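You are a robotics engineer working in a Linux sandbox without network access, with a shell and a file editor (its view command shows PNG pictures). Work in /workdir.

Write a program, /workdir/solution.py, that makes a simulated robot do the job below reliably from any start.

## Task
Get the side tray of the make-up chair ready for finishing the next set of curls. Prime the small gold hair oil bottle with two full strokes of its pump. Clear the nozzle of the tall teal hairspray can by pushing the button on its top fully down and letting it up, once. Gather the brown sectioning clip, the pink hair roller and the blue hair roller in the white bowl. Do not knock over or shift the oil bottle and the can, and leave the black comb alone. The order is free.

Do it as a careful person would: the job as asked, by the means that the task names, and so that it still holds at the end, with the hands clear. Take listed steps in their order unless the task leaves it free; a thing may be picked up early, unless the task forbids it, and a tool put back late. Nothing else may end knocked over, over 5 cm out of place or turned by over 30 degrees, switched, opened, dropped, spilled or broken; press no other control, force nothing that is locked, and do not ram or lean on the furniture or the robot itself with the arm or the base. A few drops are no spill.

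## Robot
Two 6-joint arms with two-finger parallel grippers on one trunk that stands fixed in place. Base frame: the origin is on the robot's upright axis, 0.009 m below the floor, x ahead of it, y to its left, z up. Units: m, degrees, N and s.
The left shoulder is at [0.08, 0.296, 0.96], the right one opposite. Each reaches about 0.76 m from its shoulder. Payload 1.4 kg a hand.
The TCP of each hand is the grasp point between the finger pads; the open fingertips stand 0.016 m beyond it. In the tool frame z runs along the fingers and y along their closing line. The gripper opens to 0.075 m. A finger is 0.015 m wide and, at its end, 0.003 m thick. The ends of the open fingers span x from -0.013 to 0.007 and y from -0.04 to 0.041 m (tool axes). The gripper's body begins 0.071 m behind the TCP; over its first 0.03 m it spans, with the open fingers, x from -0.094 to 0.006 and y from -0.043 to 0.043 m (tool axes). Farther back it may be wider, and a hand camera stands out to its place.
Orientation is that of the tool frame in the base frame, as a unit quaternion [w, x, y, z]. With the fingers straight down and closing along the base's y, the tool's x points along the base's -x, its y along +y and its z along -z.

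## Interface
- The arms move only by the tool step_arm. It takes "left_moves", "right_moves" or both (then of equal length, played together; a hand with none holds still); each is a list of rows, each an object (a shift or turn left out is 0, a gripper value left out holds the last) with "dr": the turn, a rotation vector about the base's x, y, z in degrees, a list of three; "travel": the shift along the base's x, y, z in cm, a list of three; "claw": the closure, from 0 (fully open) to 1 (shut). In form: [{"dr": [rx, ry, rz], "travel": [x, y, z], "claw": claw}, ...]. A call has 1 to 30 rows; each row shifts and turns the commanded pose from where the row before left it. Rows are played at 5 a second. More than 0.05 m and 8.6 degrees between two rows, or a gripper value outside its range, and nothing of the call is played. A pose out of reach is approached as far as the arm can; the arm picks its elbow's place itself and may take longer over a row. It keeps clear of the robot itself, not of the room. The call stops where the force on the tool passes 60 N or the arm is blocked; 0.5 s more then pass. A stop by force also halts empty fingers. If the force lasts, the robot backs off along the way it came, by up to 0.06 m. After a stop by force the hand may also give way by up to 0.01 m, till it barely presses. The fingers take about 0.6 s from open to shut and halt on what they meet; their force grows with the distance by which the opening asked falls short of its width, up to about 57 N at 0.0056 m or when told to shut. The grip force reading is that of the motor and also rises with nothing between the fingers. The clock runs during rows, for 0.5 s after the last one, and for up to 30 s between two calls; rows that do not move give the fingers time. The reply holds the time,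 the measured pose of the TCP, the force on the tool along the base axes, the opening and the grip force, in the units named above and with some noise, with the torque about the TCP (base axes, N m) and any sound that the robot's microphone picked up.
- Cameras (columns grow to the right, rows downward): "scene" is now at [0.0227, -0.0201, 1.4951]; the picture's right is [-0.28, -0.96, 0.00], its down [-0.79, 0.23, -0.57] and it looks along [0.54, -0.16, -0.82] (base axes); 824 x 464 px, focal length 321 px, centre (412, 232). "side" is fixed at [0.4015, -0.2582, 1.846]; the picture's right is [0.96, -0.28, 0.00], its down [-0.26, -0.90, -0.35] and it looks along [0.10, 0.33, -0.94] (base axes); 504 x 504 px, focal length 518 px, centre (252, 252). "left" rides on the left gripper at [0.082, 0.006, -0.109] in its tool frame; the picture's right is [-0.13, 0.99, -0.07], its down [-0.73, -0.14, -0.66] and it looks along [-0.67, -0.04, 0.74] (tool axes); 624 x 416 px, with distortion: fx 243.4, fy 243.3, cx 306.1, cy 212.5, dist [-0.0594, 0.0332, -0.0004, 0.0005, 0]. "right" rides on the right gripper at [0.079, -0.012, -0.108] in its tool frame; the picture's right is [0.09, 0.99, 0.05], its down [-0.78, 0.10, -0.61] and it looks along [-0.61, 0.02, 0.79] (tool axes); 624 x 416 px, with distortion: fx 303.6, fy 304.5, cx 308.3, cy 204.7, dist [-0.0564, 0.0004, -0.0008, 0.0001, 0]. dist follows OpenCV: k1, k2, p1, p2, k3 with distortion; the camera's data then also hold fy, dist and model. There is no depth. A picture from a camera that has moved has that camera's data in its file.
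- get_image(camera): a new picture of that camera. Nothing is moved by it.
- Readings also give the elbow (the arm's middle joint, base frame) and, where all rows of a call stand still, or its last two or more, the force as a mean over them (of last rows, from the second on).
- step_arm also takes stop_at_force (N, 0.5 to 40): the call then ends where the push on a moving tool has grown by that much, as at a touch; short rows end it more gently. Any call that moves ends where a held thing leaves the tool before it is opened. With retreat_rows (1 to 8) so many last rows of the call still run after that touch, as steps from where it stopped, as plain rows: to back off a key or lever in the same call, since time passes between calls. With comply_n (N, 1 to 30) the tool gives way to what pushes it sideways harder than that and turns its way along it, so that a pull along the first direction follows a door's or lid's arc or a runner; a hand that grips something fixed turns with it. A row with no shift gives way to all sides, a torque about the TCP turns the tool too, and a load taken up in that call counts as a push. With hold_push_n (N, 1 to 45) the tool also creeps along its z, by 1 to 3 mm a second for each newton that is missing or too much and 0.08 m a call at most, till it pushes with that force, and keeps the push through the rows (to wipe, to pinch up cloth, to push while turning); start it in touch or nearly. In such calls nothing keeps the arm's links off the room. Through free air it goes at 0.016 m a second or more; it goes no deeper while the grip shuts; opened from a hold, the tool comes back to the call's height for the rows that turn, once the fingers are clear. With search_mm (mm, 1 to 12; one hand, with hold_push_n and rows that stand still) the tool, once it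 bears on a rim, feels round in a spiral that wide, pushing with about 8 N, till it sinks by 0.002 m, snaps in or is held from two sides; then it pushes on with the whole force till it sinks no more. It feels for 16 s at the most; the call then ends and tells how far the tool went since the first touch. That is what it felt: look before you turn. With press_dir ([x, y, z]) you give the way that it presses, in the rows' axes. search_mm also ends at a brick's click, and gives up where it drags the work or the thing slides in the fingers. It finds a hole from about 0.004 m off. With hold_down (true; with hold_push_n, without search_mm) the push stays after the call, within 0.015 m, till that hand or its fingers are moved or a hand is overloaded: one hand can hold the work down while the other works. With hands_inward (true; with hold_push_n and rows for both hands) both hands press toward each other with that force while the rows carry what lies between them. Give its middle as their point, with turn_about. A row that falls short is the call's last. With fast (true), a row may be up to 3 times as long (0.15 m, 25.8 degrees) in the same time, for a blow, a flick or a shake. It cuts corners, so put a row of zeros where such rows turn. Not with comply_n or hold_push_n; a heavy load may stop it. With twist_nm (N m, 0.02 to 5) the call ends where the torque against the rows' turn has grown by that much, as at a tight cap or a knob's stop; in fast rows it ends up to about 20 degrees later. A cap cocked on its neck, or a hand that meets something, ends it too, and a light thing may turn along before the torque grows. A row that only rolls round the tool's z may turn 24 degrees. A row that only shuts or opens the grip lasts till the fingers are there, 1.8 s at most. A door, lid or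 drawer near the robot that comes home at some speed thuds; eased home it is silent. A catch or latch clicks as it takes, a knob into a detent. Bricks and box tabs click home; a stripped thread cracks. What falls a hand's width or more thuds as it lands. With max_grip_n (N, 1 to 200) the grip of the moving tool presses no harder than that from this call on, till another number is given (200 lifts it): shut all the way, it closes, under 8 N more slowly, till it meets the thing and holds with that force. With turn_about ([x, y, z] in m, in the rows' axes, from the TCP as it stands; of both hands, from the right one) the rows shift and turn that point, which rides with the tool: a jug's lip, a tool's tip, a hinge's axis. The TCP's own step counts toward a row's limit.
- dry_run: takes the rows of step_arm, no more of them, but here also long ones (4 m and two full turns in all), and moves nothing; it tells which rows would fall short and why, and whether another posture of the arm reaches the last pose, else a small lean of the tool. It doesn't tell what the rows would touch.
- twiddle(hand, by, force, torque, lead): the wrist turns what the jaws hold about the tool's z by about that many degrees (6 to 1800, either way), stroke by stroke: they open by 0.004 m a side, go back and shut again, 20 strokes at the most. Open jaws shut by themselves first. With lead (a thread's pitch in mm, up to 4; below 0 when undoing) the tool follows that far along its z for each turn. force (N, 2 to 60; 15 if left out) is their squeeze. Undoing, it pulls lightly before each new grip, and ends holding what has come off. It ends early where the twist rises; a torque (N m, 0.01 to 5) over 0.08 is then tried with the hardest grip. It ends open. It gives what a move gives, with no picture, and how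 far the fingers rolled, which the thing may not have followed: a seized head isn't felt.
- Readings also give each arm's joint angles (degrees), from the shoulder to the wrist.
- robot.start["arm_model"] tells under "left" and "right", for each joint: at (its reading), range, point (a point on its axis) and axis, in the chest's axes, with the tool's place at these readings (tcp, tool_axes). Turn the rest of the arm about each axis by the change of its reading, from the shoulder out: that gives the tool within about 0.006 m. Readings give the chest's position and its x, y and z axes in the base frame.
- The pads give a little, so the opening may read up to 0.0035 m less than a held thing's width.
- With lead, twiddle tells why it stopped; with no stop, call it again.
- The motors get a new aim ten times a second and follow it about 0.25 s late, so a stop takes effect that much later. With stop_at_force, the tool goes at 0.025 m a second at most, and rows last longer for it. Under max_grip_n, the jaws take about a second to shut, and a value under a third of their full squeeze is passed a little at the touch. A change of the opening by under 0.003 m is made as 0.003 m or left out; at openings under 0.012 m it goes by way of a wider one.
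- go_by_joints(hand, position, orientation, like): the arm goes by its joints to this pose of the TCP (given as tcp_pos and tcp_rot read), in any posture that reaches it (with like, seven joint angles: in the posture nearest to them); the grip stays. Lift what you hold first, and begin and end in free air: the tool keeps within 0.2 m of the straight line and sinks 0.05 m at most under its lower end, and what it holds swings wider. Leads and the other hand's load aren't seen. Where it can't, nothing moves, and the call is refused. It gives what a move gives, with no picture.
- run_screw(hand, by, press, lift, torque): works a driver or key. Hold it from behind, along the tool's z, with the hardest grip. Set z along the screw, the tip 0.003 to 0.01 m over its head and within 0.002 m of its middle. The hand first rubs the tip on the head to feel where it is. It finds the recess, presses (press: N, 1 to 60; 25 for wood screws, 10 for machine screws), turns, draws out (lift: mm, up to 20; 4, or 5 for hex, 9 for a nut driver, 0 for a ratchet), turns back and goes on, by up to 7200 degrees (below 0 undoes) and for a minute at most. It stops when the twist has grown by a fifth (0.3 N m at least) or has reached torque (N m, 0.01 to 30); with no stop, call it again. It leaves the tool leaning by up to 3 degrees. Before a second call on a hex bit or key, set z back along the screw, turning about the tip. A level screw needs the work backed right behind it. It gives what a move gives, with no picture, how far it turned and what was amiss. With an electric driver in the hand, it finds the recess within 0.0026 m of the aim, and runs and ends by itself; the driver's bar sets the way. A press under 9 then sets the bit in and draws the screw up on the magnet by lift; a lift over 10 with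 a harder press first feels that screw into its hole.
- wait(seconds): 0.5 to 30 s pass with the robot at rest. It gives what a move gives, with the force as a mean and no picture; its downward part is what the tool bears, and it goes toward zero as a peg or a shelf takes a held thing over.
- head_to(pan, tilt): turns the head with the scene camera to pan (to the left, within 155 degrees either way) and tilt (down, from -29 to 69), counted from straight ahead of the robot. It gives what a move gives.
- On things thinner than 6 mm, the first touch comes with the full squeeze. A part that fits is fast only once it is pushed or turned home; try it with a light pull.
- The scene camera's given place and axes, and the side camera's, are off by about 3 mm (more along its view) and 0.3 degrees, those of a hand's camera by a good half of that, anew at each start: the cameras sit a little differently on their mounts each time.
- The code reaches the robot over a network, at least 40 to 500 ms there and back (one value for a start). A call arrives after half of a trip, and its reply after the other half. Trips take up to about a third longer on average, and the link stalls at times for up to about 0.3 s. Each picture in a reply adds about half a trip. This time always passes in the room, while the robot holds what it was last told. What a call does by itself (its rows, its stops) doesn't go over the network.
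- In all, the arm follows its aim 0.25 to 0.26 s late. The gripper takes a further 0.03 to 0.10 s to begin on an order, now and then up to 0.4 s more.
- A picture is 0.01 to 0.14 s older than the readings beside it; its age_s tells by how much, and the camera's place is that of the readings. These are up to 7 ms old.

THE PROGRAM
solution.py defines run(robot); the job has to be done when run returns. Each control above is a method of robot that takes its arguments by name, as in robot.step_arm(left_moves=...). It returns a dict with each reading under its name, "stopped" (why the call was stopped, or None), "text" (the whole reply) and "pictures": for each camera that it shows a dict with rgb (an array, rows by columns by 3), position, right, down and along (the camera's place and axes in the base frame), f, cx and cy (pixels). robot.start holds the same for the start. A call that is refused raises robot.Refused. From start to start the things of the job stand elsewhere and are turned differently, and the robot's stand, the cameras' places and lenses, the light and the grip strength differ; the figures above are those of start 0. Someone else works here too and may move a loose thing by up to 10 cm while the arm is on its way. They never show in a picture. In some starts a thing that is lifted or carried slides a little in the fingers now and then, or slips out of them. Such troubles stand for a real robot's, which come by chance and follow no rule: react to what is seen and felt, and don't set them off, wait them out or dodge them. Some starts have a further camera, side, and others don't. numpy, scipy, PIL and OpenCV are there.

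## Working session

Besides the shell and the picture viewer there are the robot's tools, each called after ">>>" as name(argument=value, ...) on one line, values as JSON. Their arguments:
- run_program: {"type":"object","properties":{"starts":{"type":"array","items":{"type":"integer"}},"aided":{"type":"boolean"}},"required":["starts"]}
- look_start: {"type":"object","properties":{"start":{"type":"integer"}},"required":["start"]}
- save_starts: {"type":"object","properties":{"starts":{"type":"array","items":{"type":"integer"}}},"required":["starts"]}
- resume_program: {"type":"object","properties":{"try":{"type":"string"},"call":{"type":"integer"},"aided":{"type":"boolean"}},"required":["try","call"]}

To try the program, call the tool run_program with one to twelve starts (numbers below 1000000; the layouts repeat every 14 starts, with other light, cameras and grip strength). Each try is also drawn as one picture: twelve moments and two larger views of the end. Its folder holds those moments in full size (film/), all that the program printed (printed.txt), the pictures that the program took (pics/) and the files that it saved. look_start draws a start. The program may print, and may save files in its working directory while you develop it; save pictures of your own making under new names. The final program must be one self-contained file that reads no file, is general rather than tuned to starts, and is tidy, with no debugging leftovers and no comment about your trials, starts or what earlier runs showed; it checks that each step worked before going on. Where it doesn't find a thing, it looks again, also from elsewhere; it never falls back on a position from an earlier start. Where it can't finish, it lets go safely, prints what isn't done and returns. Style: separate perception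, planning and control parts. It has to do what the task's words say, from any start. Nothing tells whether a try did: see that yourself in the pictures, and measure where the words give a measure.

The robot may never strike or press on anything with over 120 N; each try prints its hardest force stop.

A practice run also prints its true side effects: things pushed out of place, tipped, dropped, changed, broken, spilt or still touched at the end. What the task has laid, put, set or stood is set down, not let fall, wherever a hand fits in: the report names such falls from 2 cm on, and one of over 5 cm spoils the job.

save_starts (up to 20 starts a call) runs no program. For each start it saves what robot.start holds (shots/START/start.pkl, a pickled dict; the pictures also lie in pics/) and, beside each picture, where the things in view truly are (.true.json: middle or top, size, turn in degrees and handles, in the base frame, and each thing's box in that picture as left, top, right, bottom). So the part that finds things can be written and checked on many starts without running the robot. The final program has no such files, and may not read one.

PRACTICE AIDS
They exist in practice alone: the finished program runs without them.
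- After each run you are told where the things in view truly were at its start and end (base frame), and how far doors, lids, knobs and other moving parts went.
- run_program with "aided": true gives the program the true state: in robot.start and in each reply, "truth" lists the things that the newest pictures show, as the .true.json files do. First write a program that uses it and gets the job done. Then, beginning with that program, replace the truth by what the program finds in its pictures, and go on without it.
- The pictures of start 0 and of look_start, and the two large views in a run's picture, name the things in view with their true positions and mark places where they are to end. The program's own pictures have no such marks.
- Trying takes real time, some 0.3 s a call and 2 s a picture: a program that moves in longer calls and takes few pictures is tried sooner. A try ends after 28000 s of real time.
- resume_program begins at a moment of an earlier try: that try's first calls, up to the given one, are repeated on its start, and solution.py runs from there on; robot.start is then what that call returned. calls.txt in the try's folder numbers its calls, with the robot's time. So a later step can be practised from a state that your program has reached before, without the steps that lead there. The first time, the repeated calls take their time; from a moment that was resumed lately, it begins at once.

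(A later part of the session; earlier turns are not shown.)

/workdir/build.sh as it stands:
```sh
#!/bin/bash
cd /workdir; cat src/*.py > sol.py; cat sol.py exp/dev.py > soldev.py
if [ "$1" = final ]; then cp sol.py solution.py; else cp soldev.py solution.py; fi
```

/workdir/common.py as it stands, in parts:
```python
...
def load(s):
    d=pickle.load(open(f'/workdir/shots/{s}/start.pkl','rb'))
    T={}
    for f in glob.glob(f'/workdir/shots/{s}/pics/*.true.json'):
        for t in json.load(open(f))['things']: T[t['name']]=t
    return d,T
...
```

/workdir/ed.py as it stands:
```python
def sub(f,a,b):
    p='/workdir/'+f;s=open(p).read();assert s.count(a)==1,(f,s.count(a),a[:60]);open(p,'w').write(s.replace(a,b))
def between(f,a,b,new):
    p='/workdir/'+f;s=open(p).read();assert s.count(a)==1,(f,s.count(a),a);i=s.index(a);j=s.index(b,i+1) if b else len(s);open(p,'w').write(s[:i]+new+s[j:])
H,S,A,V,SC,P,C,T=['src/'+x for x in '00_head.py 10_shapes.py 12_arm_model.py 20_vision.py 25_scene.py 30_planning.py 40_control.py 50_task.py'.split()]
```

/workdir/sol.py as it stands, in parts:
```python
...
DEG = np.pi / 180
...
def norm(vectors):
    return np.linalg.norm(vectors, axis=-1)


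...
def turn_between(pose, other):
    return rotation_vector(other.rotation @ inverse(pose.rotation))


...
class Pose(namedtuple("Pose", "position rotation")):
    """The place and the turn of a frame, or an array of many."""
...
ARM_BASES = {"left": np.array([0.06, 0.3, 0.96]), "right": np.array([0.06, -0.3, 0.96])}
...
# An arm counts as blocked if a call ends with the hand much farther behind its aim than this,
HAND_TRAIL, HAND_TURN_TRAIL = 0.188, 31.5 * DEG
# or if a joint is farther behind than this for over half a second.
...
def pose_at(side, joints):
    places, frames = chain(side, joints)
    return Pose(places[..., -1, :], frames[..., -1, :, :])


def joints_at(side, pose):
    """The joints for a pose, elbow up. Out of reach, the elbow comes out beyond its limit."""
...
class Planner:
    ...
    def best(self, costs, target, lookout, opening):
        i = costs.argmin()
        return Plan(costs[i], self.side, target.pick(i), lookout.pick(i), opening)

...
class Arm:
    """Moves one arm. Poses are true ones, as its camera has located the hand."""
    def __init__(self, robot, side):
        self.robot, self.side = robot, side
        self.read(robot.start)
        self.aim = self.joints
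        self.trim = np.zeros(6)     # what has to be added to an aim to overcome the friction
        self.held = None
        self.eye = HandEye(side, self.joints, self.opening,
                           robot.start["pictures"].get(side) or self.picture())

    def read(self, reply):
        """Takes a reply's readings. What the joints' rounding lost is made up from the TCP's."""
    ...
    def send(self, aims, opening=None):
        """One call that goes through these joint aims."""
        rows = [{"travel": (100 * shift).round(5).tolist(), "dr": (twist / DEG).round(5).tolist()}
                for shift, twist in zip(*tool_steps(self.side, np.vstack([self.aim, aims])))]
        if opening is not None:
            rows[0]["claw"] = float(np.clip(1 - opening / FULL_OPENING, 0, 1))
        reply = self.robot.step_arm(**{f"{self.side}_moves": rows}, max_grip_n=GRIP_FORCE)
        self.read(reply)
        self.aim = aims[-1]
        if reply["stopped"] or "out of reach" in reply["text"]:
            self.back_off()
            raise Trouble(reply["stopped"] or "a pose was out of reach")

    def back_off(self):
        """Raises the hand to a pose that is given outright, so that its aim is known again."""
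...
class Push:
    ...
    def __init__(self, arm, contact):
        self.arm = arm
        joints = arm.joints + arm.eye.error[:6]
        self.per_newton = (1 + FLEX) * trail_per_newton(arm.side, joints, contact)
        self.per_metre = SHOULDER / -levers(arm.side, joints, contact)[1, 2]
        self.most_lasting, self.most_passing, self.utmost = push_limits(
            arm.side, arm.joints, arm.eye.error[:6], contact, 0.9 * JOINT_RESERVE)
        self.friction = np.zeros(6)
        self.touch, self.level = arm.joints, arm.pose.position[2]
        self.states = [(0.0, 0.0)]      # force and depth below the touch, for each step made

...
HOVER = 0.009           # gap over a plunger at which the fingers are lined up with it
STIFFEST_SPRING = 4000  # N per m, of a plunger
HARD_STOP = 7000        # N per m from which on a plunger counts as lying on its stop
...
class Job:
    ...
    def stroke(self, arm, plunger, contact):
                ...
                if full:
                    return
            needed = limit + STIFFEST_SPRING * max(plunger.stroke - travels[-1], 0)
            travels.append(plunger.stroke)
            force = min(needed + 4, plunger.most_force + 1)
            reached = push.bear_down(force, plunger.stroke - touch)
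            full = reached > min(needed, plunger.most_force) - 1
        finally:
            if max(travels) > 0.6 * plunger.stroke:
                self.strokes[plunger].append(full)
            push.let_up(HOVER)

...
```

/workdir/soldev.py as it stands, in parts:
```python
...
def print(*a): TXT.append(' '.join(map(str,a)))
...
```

```bash
cd /workdir && cat > t48.py <<'E'
import sys,pickle,glob
from sol import *
np.set_printoptions(suppress=True,linewidth=220)
for f in sorted(glob.glob('runs/0[23-4]*/log.pkl')):
    if f<'runs/024': continue
    L=pickle.load(open(f,'rb'));best=[(0,),(0,)];stops=[]
    for side in ARM_BASES:
        a=Arm.__new__(Arm);a.side=side;a.read(L[0][2]);cmd=pose_at(side,a.joints)
        for i,(n,k,o) in enumerate(L):
            if n=='go_by_joints' and k['hand']==side:
                cmd=Pose(np.array(k['position']),Rotation.from_quat(np.roll(k['orientation'],-1)).as_matrix());a.read(o)
            if n=='step_arm' and side+'_moves' in k:
                for row in k[side+'_moves']:
                    cmd=Pose(cmd.position+np.array(row.get('travel',[0,0,0]))/100,Rotation.from_rotvec(np.array(row.get('dr',[0,0,0]))*DEG).as_matrix()@cmd.rotation)
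                if not o['stopped']: a.read(o)
                p=pose_at(side,a.joints);t=(round(norm(turn_between(p,cmd))/DEG,1),round(norm(cmd.position-p.position),3),i,((joints_at(side,cmd)-a.joints)/DEG).round().astype(int).tolist())
                if o['stopped']:
                    stops.append((o['stopped'][11:17],len(k[side+'_moves']),*map(float,t[:2]),t[3]))
                    if not(i+1<len(L) and L[i+1][0]=='go_by_joints'): break
                else: best=[max(best[0],t),max(best[1],t[1:2])]
    if best[0][0]>28 or stops or best[1][0]>.18: print(f[5:-8],*best[0],best[1][0],stops[:2])
E
OMP_NUM_THREADS=1 python t48.py
```

```text
025_start1 34.6 0.21 50 [0, 11, 7, 17, 18, -7] 0.21 []
025_start12 34.8 0.194 59 [0, 12, 6, 13, 16, -5] 0.194 []
025_start2 32.3 0.209 61 [0, 10, 6, 18, 7, -5] 0.209 [('row 6 ', 11, 23.7, 0.156, [0, 7, 4, 13, 5, -3])]
026_start16 32.4 0.21 49 [0, 9, 7, 18, 8, -5] 0.21 []
026_start2 31.6 0.204 26 [0, 9, 6, 18, 7, -5] 0.204 []
028_start29 35.2 0.201 24 [0, 12, 6, 15, 18, -5] 0.201 []
028_start33 34.6 0.187 27 [0, 14, 8, 10, 14, -3] 0.187 []
028_start34 30.2 0.174 32 [0, 15, 8, 2, 18, -4] 0.174 []
028_start36 28.6 0.154 26 [0, 12, 7, 7, 11, -2] 0.154 [('row 6 ', 6, 35.0, 0.185, [0, 15, 9, 9, 14, -3])]
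028_start38 36.2 0.169 38 [0, 16, 1, 18, 7, -2] 0.169 []
031_start36 31.7 0.172 55 [0, 14, 7, 7, 14, -3] 0.172 []
031_start38 31.9 0.169 54 [0, 12, 7, 9, 17, -4] 0.169 []
031_start39 31.1 0.178 25 [0, 10, 6, 12, 15, -4] 0.178 []
031_start40 31.8 0.179 29 [0, 11, 4, 13, 17, -5] 0.179 []
031_start42 30.9 0.201 38 [0, 11, 4, 16, 14, -6] 0.201 []
031_start43 30.9 0.192 44 [0, 10, 7, 14, 15, -6] 0.192 []
031_start44 29.6 0.189 57 [0, 9, 5, 17, -7, 4] 0.189 []
033_start28 30.0 0.197 63 [0, 10, 6, 15, 12, -5] 0.199 [('row 11', 21, 24.0, 0.164, [0, 9, 5, 11, 10, -4])]
033_start42 28.7 0.191 18 [0, 9, 7, 12, 13, -5] 0.191 []
033_start43 30.7 0.19 61 [0, 10, 7, 14, 15, -6] 0.19 []
034_start42 31.2 0.194 31 [0, 10, 6, 16, 12, -5] 0.194 [('row 7 ', 13, 19.1, 0.122, [0, 6, 3, 10, 7, -3])]
034_start43 31.2 0.186 26 [0, 10, 6, 14, 15, -5] 0.186 []
035_start43 30.2 0.196 144 [0, 12, 6, 14, 15, -7] 0.198 []
036_start28 29.5 0.198 162 [0, 11, 6, 15, 9, -5] 0.199 []
036_start42 30.1 0.202 109 [0, 12, 6, 16, 9, -6] 0.202 []
037_start33 32.3 0.192 73 [0, 12, 7, 15, 19, -8] 0.193 []
037_start37 31.3 0.157 73 [0, 10, 6, 14, 21, -8] 0.157 []
037_start40 29.4 0.197 70 [0, 12, 6, 13, 14, -7] 0.198 []
037_start44 29.7 0.197 86 [0, 9, 7, 17, -5, 5] 0.197 []
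040_start42 28.9 0.2 21 [0, 11, 7, 15, 9, -6] 0.2 []
040_start50 32.7 0.196 56 [0, 13, 7, 15, 19, -9] 0.196 [('row 8 ', 8, 32.7, 0.2, [0, 13, 8, 12, 22, -8])]
040_start51 32.8 0.167 33 [0, 11, 6, 14, 23, -9] 0.167 []
040_start52 32.6 0.201 23 [0, 13, 7, 15, 18, -8] 0.201 []
040_start72 29.7 0.197 38 [0, 9, 5, 18, 4, -5] 0.198 []
```

```bash
cd /workdir && python - <<'E'
from ed import *
sub(A,'HAND_TRAIL, HAND_TURN_TRAIL = 0.188, 31.5 * DEG','HAND_TRAIL, HAND_TURN_TRAIL = 0.175, 29 * DEG')
sub(C,'''        self.held = None
''','''        self.held = None
        self.stops = 0              # how many of its calls were stopped
''')
sub(C,'''            self.back_off()
''','''            self.stops += 1
            self.back_off()
''')
sub(C,'''        self.friction = np.zeros(6)
''','''        self.most_lasting *= 0.9 ** arm.stops
        self.friction = np.zeros(6)
''')
sub(T,'''            if max(travels) > 0.6 * plunger.stroke:''','''            if max(travels) > plunger.stroke - TRAVEL_DOUBT:''')
sub(T,'''STIFFEST_SPRING = 4000 ''','''TRAVEL_DOUBT = 0.0012   # by so much the travel of a plunger may be misjudged
STIFFEST_SPRING = 4000 ''')
E
./build.sh
```

```text
(no output)
```

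>>> run_program(starts=[59,60,61,68,70,86], aided=true)

```text
start 59: the program ran to its end; ended at 405 s after 173 calls; force stops 0; side effects: none; picture: runs/041_start59/film.png
truly, at the start (base frame, m): oil pump middle [0.562, -0.165, 0.889], slid to -0.0 (shut 0.0, open 0.007); teal hairspray button middle [0.621, -0.138, 0.996], slid to -0.0 (shut 0.0, open 0.003); sectioning clip middle [0.638, 0.147, 0.766], turned 69.0 degrees; tint bowl middle [0.578, -0.007, 0.789], turned 51.0 degrees; small hair roller middle [0.539, 0.1, 0.773], turned 51.0 degrees; medium hair roller middle [0.542, 0.18, 0.776], turned 51.0 degrees; hair oil bottle middle [0.56, -0.164, 0.818], turned 81.0 degrees; firm hold hairspray can middle [0.621, -0.138, 0.872], turned 23.0 degrees; brown clip jaw middle [0.649, 0.144, 0.766], turned to -0.0 degrees (shut 0.0, open 32.0); tail comb middle [0.695, 0.031, 0.761], turned 91.0 degrees
truly, at the end (base frame, m): oil pump middle [0.562, -0.165, 0.889], slid to -0.0 (shut 0.0, open 0.007); teal hairspray button middle [0.621, -0.138, 0.996], slid to -0.0 (shut 0.0, open 0.003); sectioning clip middle [0.579, 0.006, 0.786], turned 8.0 degrees; tint bowl middle [0.578, -0.007, 0.789], turned 51.0 degrees; small hair roller middle [0.576, 0.018, 0.779], turned 0.0 degrees; medium hair roller middle [0.581, -0.024, 0.781], turned 11.0 degrees
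truly, parts that move: oil pump slides from 0 (shut) to 7 (open) mm: -0 at the start, -0 to 7 on the way, -0 at the end; teal hairspray button slides from 0 (shut) to 3 (open) mm: -0 at the start, -0 to 3 on the way, -0 at the end; brown clip jaw turns from 0 (shut) to 32 (open) degrees: -0 at the start, -0 to -0 on the way, -0 at the end
The tray is ready.

start 60: the program ran to its end; ended at 285 s after 135 calls; force stops 0; side effects: none; picture: runs/041_start60/film.png
truly, at the start (base frame, m): oil pump middle [0.538, -0.392, 0.901], slid to -0.0 (shut 0.0, open 0.007); teal hairspray button middle [0.569, -0.336, 1.007], slid to -0.0 (shut 0.0, open 0.003); sectioning clip middle [0.407, -0.113, 0.777], turned 139.0 degrees; tint bowl middle [0.458, -0.256, 0.801], turned 87.0 degrees; small hair roller middle [0.363, -0.192, 0.784], turned 87.0 degrees; medium hair roller middle [0.319, -0.125, 0.788], turned 87.0 degrees; hair oil bottle middle [0.536, -0.393, 0.83], turned 117.0 degrees; brown clip jaw middle [0.413, -0.103, 0.777], turned to -0.0 degrees (shut 0.0, open 32.0)
truly, at the end (base frame, m): oil pump middle [0.537, -0.392, 0.901], slid to -0.0 (shut 0.0, open 0.007); teal hairspray button middle [0.569, -0.336, 1.007], slid to -0.0 (shut 0.0, open 0.003); sectioning clip middle [0.444, -0.255, 0.8], turned 75.0 degrees; tint bowl middle [0.45, -0.255, 0.801], turned 86.0 degrees; small hair roller middle [0.469, -0.263, 0.789], turned 69.0 degrees; medium hair roller middle [0.426, -0.25, 0.793], turned 79.0 degrees; brown clip jaw middle [0.455, -0.257, 0.799], turned to -0.0 degrees (shut 0.0, open 32.0); hair oil bottle middle [0.535, -0.393, 0.83], turned 116.0 degrees; firm hold hairspray can middle [0.569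, -0.336, 0.884], turned 59.0 degrees
truly, parts that move: oil pump slides from 0 (shut) to 7 (open) mm: -0 at the start, -0 to 7 on the way, -0 at the end; teal hairspray button slides from 0 (shut) to 3 (open) mm: -0 at the start, -0 to 3 on the way, -0 at the end; brown clip jaw turns from 0 (shut) to 32 (open) degrees: -0 at the start, -0 to -0 on the way, -0 at the end
The tray is ready.

start 61: the program ran to its end; ended at 291 s after 146 calls; force stops 0; side effects: none; picture: runs/041_start61/film.png
truly, at the start (base frame, m): oil pump middle [0.539, -0.058, 0.895], slid to -0.0 (shut 0.0, open 0.007); teal hairspray button middle [0.561, 0.002, 1.002], slid to -0.0 (shut 0.0, open 0.003); sectioning clip middle [0.372, 0.185, 0.771], turned -30.0 degrees; tint bowl middle [0.439, 0.065, 0.795], turned 95.0 degrees; small hair roller middle [0.337, 0.114, 0.778], turned 95.0 degrees; medium hair roller middle [0.283, 0.174, 0.782], turned 95.0 degrees; brown clip jaw middle [0.368, 0.175, 0.771], turned to -0.0 degrees (shut 0.0, open 32.0); tail comb middle [0.496, 0.175, 0.767], turned 135.0 degrees; hair oil bottle middle [0.537, -0.06, 0.824], turned 125.0 degrees; firm hold hairspray can middle [0.561, 0.002, 0.878], turned 67.0 degrees
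truly, at the end (base frame, m): oil pump middle [0.537, -0.058, 0.895], slid to -0.0 (shut 0.0, open 0.007); teal hairspray button middle [0.561, 0.002, 1.002], slid to -0.0 (shut 0.0, open 0.003); sectioning clip middle [0.43, 0.068, 0.803], turned -106.0 degrees; tint bowl middle [0.437, 0.064, 0.795], turned 98.0 degrees; small hair roller middle [0.427, 0.065, 0.782], turned 79.0 degrees; medium hair roller middle [0.458, 0.059, 0.786], turned 79.0 degrees; brown clip jaw middle [0.419, 0.07, 0.802], turned to -0.0 degrees (shut 0.0, open 32.0); tail comb middle [0.496, 0.175, 0.767], turned 135.0 degrees
truly, parts that move: oil pump slides from 0 (shut) to 7 (open) mm: -0 at the start, -0 to 5.8 on the way, -0 at the end; teal hairspray button slides from 0 (shut) to 3 (open) mm: -0 at the start, -0 to 3 on the way, -0 at the end; brown clip jaw turns from 0 (shut) to 32 (open) degrees: -0 at the start, -0 to -0 on the way, -0 at the end
The tray is ready.

start 68: the program ran to its end; ended at 264 s after 137 calls; force stops 0; side effects: none; picture: runs/041_start68/film.png
truly, at the start (base frame, m): oil pump middle [0.601, 0.079, 0.905], slid to -0.0 (shut 0.0, open 0.007); teal hairspray button middle [0.623, 0.139, 1.012], slid to -0.0 (shut 0.0, open 0.003); sectioning clip middle [0.439, 0.356, 0.782], turned -65.0 degrees; tint bowl middle [0.5, 0.201, 0.806], turned 96.0 degrees; small hair roller middle [0.397, 0.249, 0.789], turned 96.0 degrees; medium hair roller middle [0.342, 0.309, 0.793], turned 96.0 degrees; brown clip jaw middle [0.429, 0.35, 0.782], turned to -0.0 degrees (shut 0.0, open 32.0); tail comb middle [0.556, 0.311, 0.777], turned 136.0 degrees; firm hold hairspray can middle [0.623, 0.139, 0.889], turned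 68.0 degrees; hair oil bottle middle [0.599, 0.078, 0.834], turned 126.0 degrees
truly, at the end (base frame, m): oil pump middle [0.599, 0.081, 0.905], slid to -0.0 (shut 0.0, open 0.007); teal hairspray button middle [0.623, 0.139, 1.012], slid to -0.0 (shut 0.0, open 0.003); sectioning clip middle [0.503, 0.201, 0.804], turned -80.0 degrees; tint bowl middle [0.5, 0.201, 0.806], turned 96.0 degrees; small hair roller middle [0.478, 0.196, 0.793], turned 106.0 degrees; medium hair roller middle [0.52, 0.205, 0.797], turned 100.0 degrees; brown clip jaw middle [0.493, 0.199, 0.808], turned to -0.0 degrees (shut 0.0, open 32.0)
truly, parts that move: oil pump slides from 0 (shut) to 7 (open) mm: -0 at the start, -0 to 7 on the way, -0 at the end; teal hairspray button slides from 0 (shut) to 3 (open) mm: -0 at the start, -0 to 3 on the way, -0 at the end; brown clip jaw turns from 0 (shut) to 32 (open) degrees: -0 at the start, -0 to -0 on the way, -0 at the end
The tray is ready.

start 70: the program ran to its end; ended at 270 s after 143 calls; force stops 0; side effects: none; picture: runs/041_start70/film.png
truly, at the start (base frame, m): oil pump middle [0.682, -0.103, 0.908], slid to -0.0 (shut 0.0, open 0.007); teal hairspray button middle [0.703, -0.042, 1.014], slid to -0.0 (shut 0.0, open 0.003); sectioning clip middle [0.514, 0.134, 0.784], turned 90.0 degrees; tint bowl middle [0.579, 0.017, 0.808], turned 97.0 degrees; small hair roller middle [0.475, 0.063, 0.791], turned 97.0 degrees; medium hair roller middle [0.419, 0.121, 0.795], turned 97.0 degrees; brown clip jaw middle [0.525, 0.135, 0.784], turned to -0.0 degrees (shut 0.0, open 32.0); tail comb middle [0.632, 0.129, 0.779], turned 137.0 degrees; hair oil bottle middle [0.68, -0.105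, 0.836], turned 127.0 degrees; firm hold hairspray can middle [0.703, -0.042, 0.891], turned 69.0 degrees
truly, at the end (base frame, m): oil pump middle [0.68, -0.103, 0.908], slid to -0.0 (shut 0.0, open 0.007); teal hairspray button middle [0.703, -0.042, 1.014], slid to -0.0 (shut 0.0, open 0.003); sectioning clip middle [0.568, 0.041, 0.822], turned 35.0 degrees; tint bowl middle [0.579, 0.02, 0.808], turned 96.0 degrees; small hair roller middle [0.572, 0.029, 0.795], turned 73.0 degrees; medium hair roller middle [0.6, 0.014, 0.799], turned 73.0 degrees
truly, parts that move: oil pump slides from 0 (shut) to 7 (open) mm: -0 at the start, -0 to 7 on the way, -0 at the end; teal hairspray button slides from 0 (shut) to 3 (open) mm: -0 at the start, -0 to 3 on the way, -0 at the end; brown clip jaw turns from 0 (shut) to 32 (open) degrees: -0 at the start, -0 to -0 on the way, -0 at the end
The tray is ready.

start 86: the program ran to its end; ended at 313 s after 145 calls; force stops 0; side effects: none; picture: runs/041_start86/film.png
truly, at the start (base frame, m): oil pump middle [0.707, -0.054, 0.899], slid to -0.0 (shut 0.0, open 0.007); teal hairspray button middle [0.73, 0.006, 1.006], slid to -0.0 (shut 0.0, open 0.003); sectioning clip middle [0.568, 0.211, 0.776], turned 137.0 degrees; tint bowl middle [0.608, 0.069, 0.8], turned 96.0 degrees; small hair roller middle [0.504, 0.117, 0.783], turned 96.0 degrees; medium hair roller middle [0.45, 0.177, 0.787], turned 96.0 degrees; brown clip jaw middle [0.575, 0.22, 0.776], turned to -0.0 degrees (shut 0.0, open 32.0); tail comb middle [0.664, 0.179, 0.771], turned 136.0 degrees; hair oil bottle middle [0.706, -0.056, 0.828], turned 126.0 degrees; firm hold hairspray can middle [0.73, 0.006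, 0.883], turned 68.0 degrees
truly, at the end (base frame, m): oil pump middle [0.708, -0.053, 0.899], slid to -0.0 (shut 0.0, open 0.007); teal hairspray button middle [0.73, 0.006, 1.006], slid to -0.0 (shut 0.0, open 0.003); sectioning clip middle [0.599, 0.058, 0.806], turned 137.0 degrees; tint bowl middle [0.607, 0.069, 0.8], turned 96.0 degrees; small hair roller middle [0.592, 0.052, 0.787], turned 137.0 degrees; medium hair roller middle [0.625, 0.08, 0.791], turned 125.0 degrees
truly, parts that move: oil pump slides from 0 (shut) to 7 (open) mm: -0 at the start, -0 to 7 on the way, -0 at the end; teal hairspray button slides from 0 (shut) to 3 (open) mm: -0 at the start, -0 to 3 on the way, -0 at the end; brown clip jaw turns from 0 (shut) to 32 (open) degrees: -0 at the start, -0 to -0 on the way, -0 at the end
The tray is ready.
```

```bash
cd /workdir && cat build.sh && ./build.sh final && wc -l solution.py && cmp solution.py sol.py && ls runs | tail -15
```

```text
#!/bin/bash
cd /workdir; cat src/*.py > sol.py; cat sol.py exp/dev.py > soldev.py
if [ "$1" = final ]; then cp sol.py solution.py; else cp soldev.py solution.py; fi
1854 solution.py
039_start58
040_start42
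040_start50
040_start51
040_start52
040_start53
040_start55
040_start57
040_start72
041_start59
041_start60
041_start61
041_start68
041_start70
041_start86
```

```bash
cd /workdir && cat src/00_head.py src/50_task.py
```

```text
"""Readies the side tray of the make-up chair.

Gives the oil bottle's pump two full strokes, pushes the hairspray button down once and
gathers both hair rollers and the sectioning clip in the bowl.

The parts of this file, in order: geometry, shapes, perception, planning, control, task.
Lengths are in metres and angles in radians, in the base frame unless said otherwise.
"""

import copy
from collections import namedtuple
from dataclasses import dataclass, replace

import cv2
import numpy as np
from scipy.linalg import block_diag
from scipy.spatial.transform import Rotation

# ======================================================================================
# Geometry
# ======================================================================================

DEG = np.pi / 180
EX, EY, UP = np.eye(3)


def norm(vectors):
    return np.linalg.norm(vectors, axis=-1)


def unit(vectors):
    return vectors / np.maximum(norm(vectors), 1e-12)[..., None]


def dot(a, b):
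    return (a * b).sum(-1)


def xyz(x, y, z):
    return np.stack(np.broadcast_arrays(x, y, z), -1).astype(float)


def heading(angle):
    return xyz(np.cos(angle), np.sin(angle), 0)


def bearing(vectors):
    return np.arctan2(vectors[..., 1], vectors[..., 0])


def ramp(value, zero, one):
    return np.clip((value - zero) / (one - zero), 0, 1)


def turn(axis, angle):
    """Rotation matrices about one unit axis, for any array of angles."""
    cross = np.cross(np.eye(3), axis)
    angle = np.asarray(angle, float)[..., None, None]
    return np.eye(3) + np.sin(angle) * cross + (1 - np.cos(angle)) * (cross @ cross)


def inverse(rotations):
    return np.swapaxes(rotations, -1, -2)


def rotate(rotations, vectors):
    return (rotations @ vectors[..., None])[..., 0]


def rotation_vector(rotations):
    return Rotation.from_matrix(rotations).as_rotvec()


def turn_between(pose, other):
    return rotation_vector(other.rotation @ inverse(pose.rotation))


def combinations(*values):
    """One flat array for each argument; together they run through all combinations."""
    return [grid.ravel() for grid in np.meshgrid(*values, indexing="ij")]


def along_lines(corners, spacing):
    """Evenly spaced points on a polyline, and its direction at each."""
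    corners = np.asarray(corners, float)
    points, tangents = [], []
    for a, b in zip(corners[:-1], corners[1:]):
        count = max(1, round(norm(b - a) / spacing))
        points.append(a + np.outer((np.arange(count) + 0.5) / count, b - a))
        tangents.append(np.tile(unit(b - a), (count, 1)))
    return np.vstack(points), np.vstack(tangents)


def segment_distance(points, a, b):
    share = np.clip((points - a) @ (b - a) / max((b - a) @ (b - a), 1e-12), 0, 1)
    return norm(points - a - share[..., None] * (b - a))


def box_distance(points, half_size):
    """Signed distance from a box around the origin, in any number of dimensions."""
    excess = np.abs(points) - half_size
    return norm(np.maximum(excess, 0)) + np.minimum(excess.max(-1), 0)


class Pose(namedtuple("Pose", "position rotation")):
    """The place and the turn of a frame, or an array of many."""

    def to_base(self, points):
        return self.position[..., None, :] + points @ inverse(self.rotation)

    def to_own(self, points):
        return (points - self.position[..., None, :]) @ self.rotation

    def shifted(self, shift):
        return Pose(self.position + shift, self.rotation)

    def carrying(self, other):
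        """The pose of something that has the other pose within this frame."""
        return Pose(self.position + rotate(self.rotation, other.position),
                    self.rotation @ other.rotation)

    def inverted(self):
        return Pose(-rotate(inverse(self.rotation), self.position), inverse(self.rotation))

    def pick(self, index):
        return Pose(self.position[index], self.rotation[index])


# ======================================================================================
# Task
# ======================================================================================

ATTEMPTS = 6
HOVER = 0.009           # gap over a plunger at which the fingers are lined up with it
TRAVEL_DOUBT = 0.0012   # by so much the travel of a plunger may be misjudged
STIFFEST_SPRING = 4000  # N per m, of a plunger
HARD_STOP = 7000        # N per m from which on a plunger counts as lying on its stop
HEAD_LOOKS = ((-15, 50), (10, 55), (-40, 55), (-15, 65), (-15, 35))     # pan and tilt, degrees


class Job:
    def __init__(self, robot):
        self.robot = robot
        self.arms = {side: Arm(robot, side) for side in ARM_BASES}
        self.scene = None
        self.resting = set()
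        self.strokes = {PUMP: [], BUTTON: []}       # for each stroke made, whether it was full
        self.origin = None                          # the tool's pose at the last grasp

    # ---------------------------------------------------------------- looking

    def head_view(self, picture=None):
        view = View(picture or self.robot.get_image(camera="scene")["pictures"]["scene"])
        for arm in self.arms.values():
            view.cover_balls(*arm.eye.balls(arm.joints, arm.opening))
        return view

    def find_scene(self):
        view = self.head_view(self.robot.start["pictures"].get("scene"))
        tray = find_tray(view)
        for pan, tilt in HEAD_LOOKS:
            if tray is None:
                self.robot.head_to(pan=pan, tilt=tilt)
                view = self.head_view()
                tray = find_tray(view)
        if tray is None:
            raise Trouble("the tray was not found")
        self.scene = Scene(tray)
        self.scene.search(view, BULKY)

    def look(self, arm, sought=None):
        """Updates the hand's and the things' places from a new picture; gives the kinds seen."""
        view = arm.view()
        seen = arm.eye.learn(view, self.scene)
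        if arm.eye.located:
            view = view.placed(*arm.eye.camera())
            kinds = STANDING + LOOSE if sought is CLIP else BULKY
            for kind in kinds:
                if kind in seen:
                    self.scene.reconsider(view, kind)
            seen |= self.scene.search(view, kinds)
        if self.scene.missing.intersection(STANDING):
            self.scene.search(self.head_view(), BULKY)
        return seen

    def look_at(self, arm, kind):
        if kind not in self.look(arm, kind):
            self.scene.lose(kind)
            raise Trouble(f"the {kind.name} is not where it was")
        return self.scene.things[kind]

    def look_over(self, along, sought=None, sides=tuple(ARM_BASES)):
        """Looks down on the tray at a place along its length."""
        spot = self.scene.tray.to_base(along * EX[None])[0]
        plan = self.choose(lambda planner: planner.overview(spot), sides)
        self.look(self.go_to(plan), sought)

    def find(self, kind):
        """Looks for a missing thing from several places, beginning where it was last."""
        scene, last = self.scene, self.scene.things.get(kind)
        first = np.clip(scene.tray.to_own(last.position)[0], -0.14, 0.08) if last else -0.1
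        for along in (first, -0.03, -0.16, 0.1):
            if kind in scene.missing:
                self.attempt(self.look_over, along, kind)
        if kind in scene.missing and kind in BULKY:
            self.rest_arms()
            scene.search(self.head_view(), BULKY)
        if kind in scene.missing:
            if kind not in scene.hunches:
                raise Trouble(f"the {kind.name} was not found")
            scene.note(scene.hunches.pop(kind)[1])

    def locate_hand(self, side):
        for along in (-0.06, 0.0, -0.12, 0.06):
            if not self.arms[side].eye.located:
                self.attempt(self.look_over, along, None, [side])
        if not self.arms[side].eye.located:
            raise Trouble(f"the {side} hand's camera does not make out the tray")

    # ---------------------------------------------------------------- getting there

    def planner(self, side, at_once=False):
        """Unless the move follows at once, the other arm will have been drawn back."""
        arm = self.arms[side]
        other = next(other for other in self.arms.values() if other is not arm)
        rods = arm_rods(other.side, other.joints) if other.side in self.resting or at_once else []
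        return Planner(self.scene, arm.eye, arm.joints, rods)

    def choose(self, make_plan, sides, tries=0):
        """The best plan. With each try that was made, it keeps closer to where the arms are."""
        planners = [self.planner(side) for side in sides]
        for planner in planners:
            planner.reluctance += 0.6 * tries
        plan = min(map(make_plan, planners),
                   key=lambda plan: plan.cost + 0.4 * (plan.side in self.resting))
        if plan.cost >= HOPELESS:
            raise Trouble("no hand can get there")
        return plan

    def travel(self, plan):
        arm = self.arms[plan.side]
        path = self.planner(plan.side, at_once=True).path(
            plan.lookout, max(plan.opening, arm.opening), load_balls(arm.held))
        self.resting.discard(plan.side)
        arm.travel(path, None if arm.held else plan.opening)

    def rest_arms(self, but=None):
        for side, arm in self.arms.items():
            if side != but and side not in self.resting:
                self.travel(self.planner(side, at_once=True).rest(arm.opening))
                self.resting.add(side)

    def go_to(self, plan):
        """Draws the other arm back and goes to a plan's lookout, from rest if need be."""
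        self.rest_arms(but=plan.side)
        try:
            self.travel(plan)
        except NoWay:
            self.rest_arms()
            self.travel(plan)
        return self.arms[plan.side]

    def approach(self, kind, make_plan, sides=tuple(ARM_BASES)):
        """Goes to a plan's lookout and plans anew, till the look from there bears the plan out."""
        arm = None
        for tries in range(ATTEMPTS):
            self.find(kind)
            plan = self.choose(make_plan, sides, tries if arm else 0)
            if arm is self.arms[plan.side] and (
                    norm(plan.lookout.position - arm.pose.position) < 0.025
                    and norm(turn_between(arm.pose, plan.lookout)) < 0.2):
                return arm, plan
            if not self.arms[plan.side].eye.located:
                self.locate_hand(plan.side)
                continue
            arm = self.go_to(plan)
            if kind not in self.look(arm, kind):
                self.scene.lose(kind)
        raise Trouble(f"the hand did not get a steady view of the {kind.name}")

    def line_up(self, arm, kind, wanted_pose, tolerance):
        """Looks and corrects till the hand is at the pose that the thing's place calls for."""
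        def miss():
            offset = arm.pose.position - wanted_pose(thing).position
            return max(norm(offset[:2]), 0.2 * offset[2], -0.7 * offset[2])

        first = thing = self.scene.things[kind]
        for _ in range(5):
            if miss() >= tolerance:
                arm.settle(wanted_pose(thing), 0.7 * tolerance)
            thing = self.look_at(arm, kind)
            if norm(thing.position - first.position) > 0.015 or abs(thing.yaw - first.yaw) > 0.3:
                raise Trouble(f"the {kind.name} has moved")
            if miss() < tolerance:
                break
        if miss() > 2 * tolerance:
            raise Trouble(f"the hand could not be lined up with the {kind.name}")
        return thing

    # ---------------------------------------------------------------- pressing

    def work(self, plunger):
        """Makes the strokes that a plunger still lacks, and sees that it is left standing."""
        if len(self.strokes[plunger]) == plunger.strokes:
            return
        arm, plan = self.approach(plunger.kind, lambda planner: planner.press(plunger))
        if arm.opening > 0.002:
            arm.set_opening(0.0)
        rotation = plan.target.rotation

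        def over(thing):
            return Pose(plunger.top_of(thing) + HOVER * UP - rotation @ plan.contact, rotation)

        back = 0.35 * (plan.lookout.position - plan.target.position)
        self.line_up(arm, plunger.kind, lambda seen: over(seen).shifted(back), 0.004)
        while len(self.strokes[plunger]) < plunger.strokes:
            self.line_up(arm, plunger.kind, over, 0.002)
            self.stroke(arm, plunger, plan.contact)
        arm.slide(plan.lookout)
        self.look_at(arm, plunger.kind)

    def stroke(self, arm, plunger, contact):
        """Pushes harder step by step, watching the plunger, till it is down; then lets it up."""
        def offset(thing):
            return arm.pose.to_base(contact[None])[0] - plunger.top_of(thing)

        def measure(tolerance):
            seen = offset(self.look_at(arm, plunger.kind))
            travels.append(-seen[2])
            if norm(seen[:2]) > tolerance:
                raise Trouble(f"the fingers are off the middle of the {plunger.name}")

        arm.relax()
        push = Push(arm, contact)
        limit = min(plunger.most_force, push.most_lasting)
        forces = np.linspace(0, limit, int(limit / plunger.force_step + 1.7))[1:]
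        travels, full = [0.0], False
        try:
            push.touch_down(offset(self.scene.things[plunger.kind])[2])
            measure(0.0045)
            touch = travels[-1]
            for force in forces:
                push.rise_to(force, 0.65 * travels[-1] + 0.35 * plunger.stroke - touch)
                measure(0.007)
                full = (travels[-2] > 0.55 * plunger.stroke
                        and travels[-1] - travels[-2] < forces[0] / HARD_STOP)
                if full:
                    return
            needed = limit + STIFFEST_SPRING * max(plunger.stroke - travels[-1], 0)
            travels.append(plunger.stroke)
            force = min(needed + 4, plunger.most_force + 1)
            reached = push.bear_down(force, plunger.stroke - touch)
            full = reached > min(needed, plunger.most_force) - 1
        finally:
            if max(travels) > plunger.stroke - TRAVEL_DOUBT:
                self.strokes[plunger].append(full)
            push.let_up(HOVER)

    # ---------------------------------------------------------------- gathering

    def check_grip(self, arm):
        kind = arm.held.kind
        if not 0.5 * kind.width < arm.opening < kind.width + 0.008:
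            raise Trouble(f"the {kind.name} is not between the fingers")

    def pick(self, kind):
        arm, plan = self.approach(kind, lambda planner: planner.grasp(kind))
        planned = self.scene.things[kind]
        way_up = unit(plan.lookout.position - plan.target.position)
        hover = plan.target.shifted((1.7 * kind.lift + 0.01) * way_up)
        thing = self.line_up(arm, kind, lambda seen: following(hover, planned, seen), 0.004)
        arm.settle(following(plan.target, planned, thing), corrections=2)
        self.origin = arm.pose
        arm.held = hold(self.scene.things.pop(kind), arm.pose)
        arm.set_opening(0.0)
        self.check_grip(arm)
        arm.slide(arm.pose.shifted(LOOKOUT * way_up))
        self.check_grip(arm)
        return arm

    def set_down(self, arm, target):
        """Lowers the held thing in steps, till it is at the target or bears on something."""
        kind = arm.held.kind
        for height in (0.024, 0.012, 0.0):
            if arm.pose.position[2] > target.position[2] + height:
                arm.slide(target.shifted(height * UP))
            if arm.pose.position[2] > target.position[2] + height + 0.011:
                break
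        else:
            arm.settle(target, 0.003, corrections=1)
        if arm.opening < 0.5 * kind.width:
            raise Trouble(f"the {kind.name} has slipped out")
        pose = arm.pose.carrying(arm.held.pose)
        arm.set_opening(kind.width + 0.009)
        arm.held = None
        self.scene.note(Thing(kind, pose.position, bearing(pose.rotation[:, 0])))
        self.scene.lose(kind)
        arm.lift(LOOKOUT)

    def gather(self, kind):
        self.find(BOWL)
        self.find(kind)
        if self.scene.in_bowl(kind):
            return
        arm = self.pick(kind)
        _, plan = self.approach(BOWL, lambda planner: planner.placing(arm.held), [arm.side])
        self.check_grip(arm)
        arm.settle(plan.lookout.shifted(-0.012 * UP), 0.003, corrections=2)
        self.set_down(arm, plan.target)
        self.look(arm, kind)
        self.find(kind)
        if not self.scene.in_bowl(kind):
            raise Trouble(f"the {kind.name} did not stay in the bowl")

    # ---------------------------------------------------------------- the whole job

    def recover(self):
        """After trouble: puts a held thing back where it lay and raises the hands."""
        for side, arm in self.arms.items():
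            if arm.held:
                arm.set_opening(0.0)
            if arm.held and arm.opening < 0.5 * arm.held.kind.width:
                self.scene.note_fall(arm.held.kind, arm.pose.position)
                arm.held = None
            if arm.held:
                if norm((arm.pose.position - self.origin.position)[:2]) > 0.02:
                    above = self.origin.shifted(CARRY_HEIGHT * UP)
                    self.travel(Plan(0, side, self.origin, above, arm.opening))
                self.set_down(arm, self.origin)
            elif side not in self.resting:
                height = arm.pose.position[2] - self.scene.tray.position[2]
                arm.lift(max(0.03, CARRY_HEIGHT - height))

    def attempt(self, step, *arguments):
        """Runs a step; tells whether it went well."""
        try:
            step(*arguments)
        except (Trouble, self.robot.Refused) as trouble:
            print(f"{step.__name__}: {trouble}")
            return False
        return True

    def persist(self, step, *arguments):
        for _ in range(ATTEMPTS):
            if self.attempt(step, *arguments):
                return
            self.attempt(self.recover)

    def undone(self):
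        scene = self.scene
        if scene is None:
            return ["nothing was begun"]
        return ([f"the {plunger.name} got {sum(made)} of {plunger.strokes} sure full strokes"
                 for plunger, made in self.strokes.items() if sum(made) < plunger.strokes]
                + [f"the {kind.name} is not seen in the bowl" for kind in LOOSE
                   if kind in scene.missing or not scene.in_bowl(kind)]
                + [f"the {kind.name} is not seen standing" for kind in STANDING
                   if kind in scene.missing])

    def do(self):
        if not self.attempt(self.find_scene):
            return
        for plunger in (PUMP, BUTTON):
            self.persist(self.work, plunger)
        for kind in LOOSE:
            self.persist(self.gather, kind)
        self.attempt(self.look_over, -0.03)
        for kind in LOOSE:
            self.persist(self.gather, kind)
        self.persist(self.rest_arms)


def run(robot):
    job = Job(robot)
    job.do()
    lacks = job.undone()
    print("Not done: " + "; ".join(lacks) if lacks else "The tray is ready.")
```

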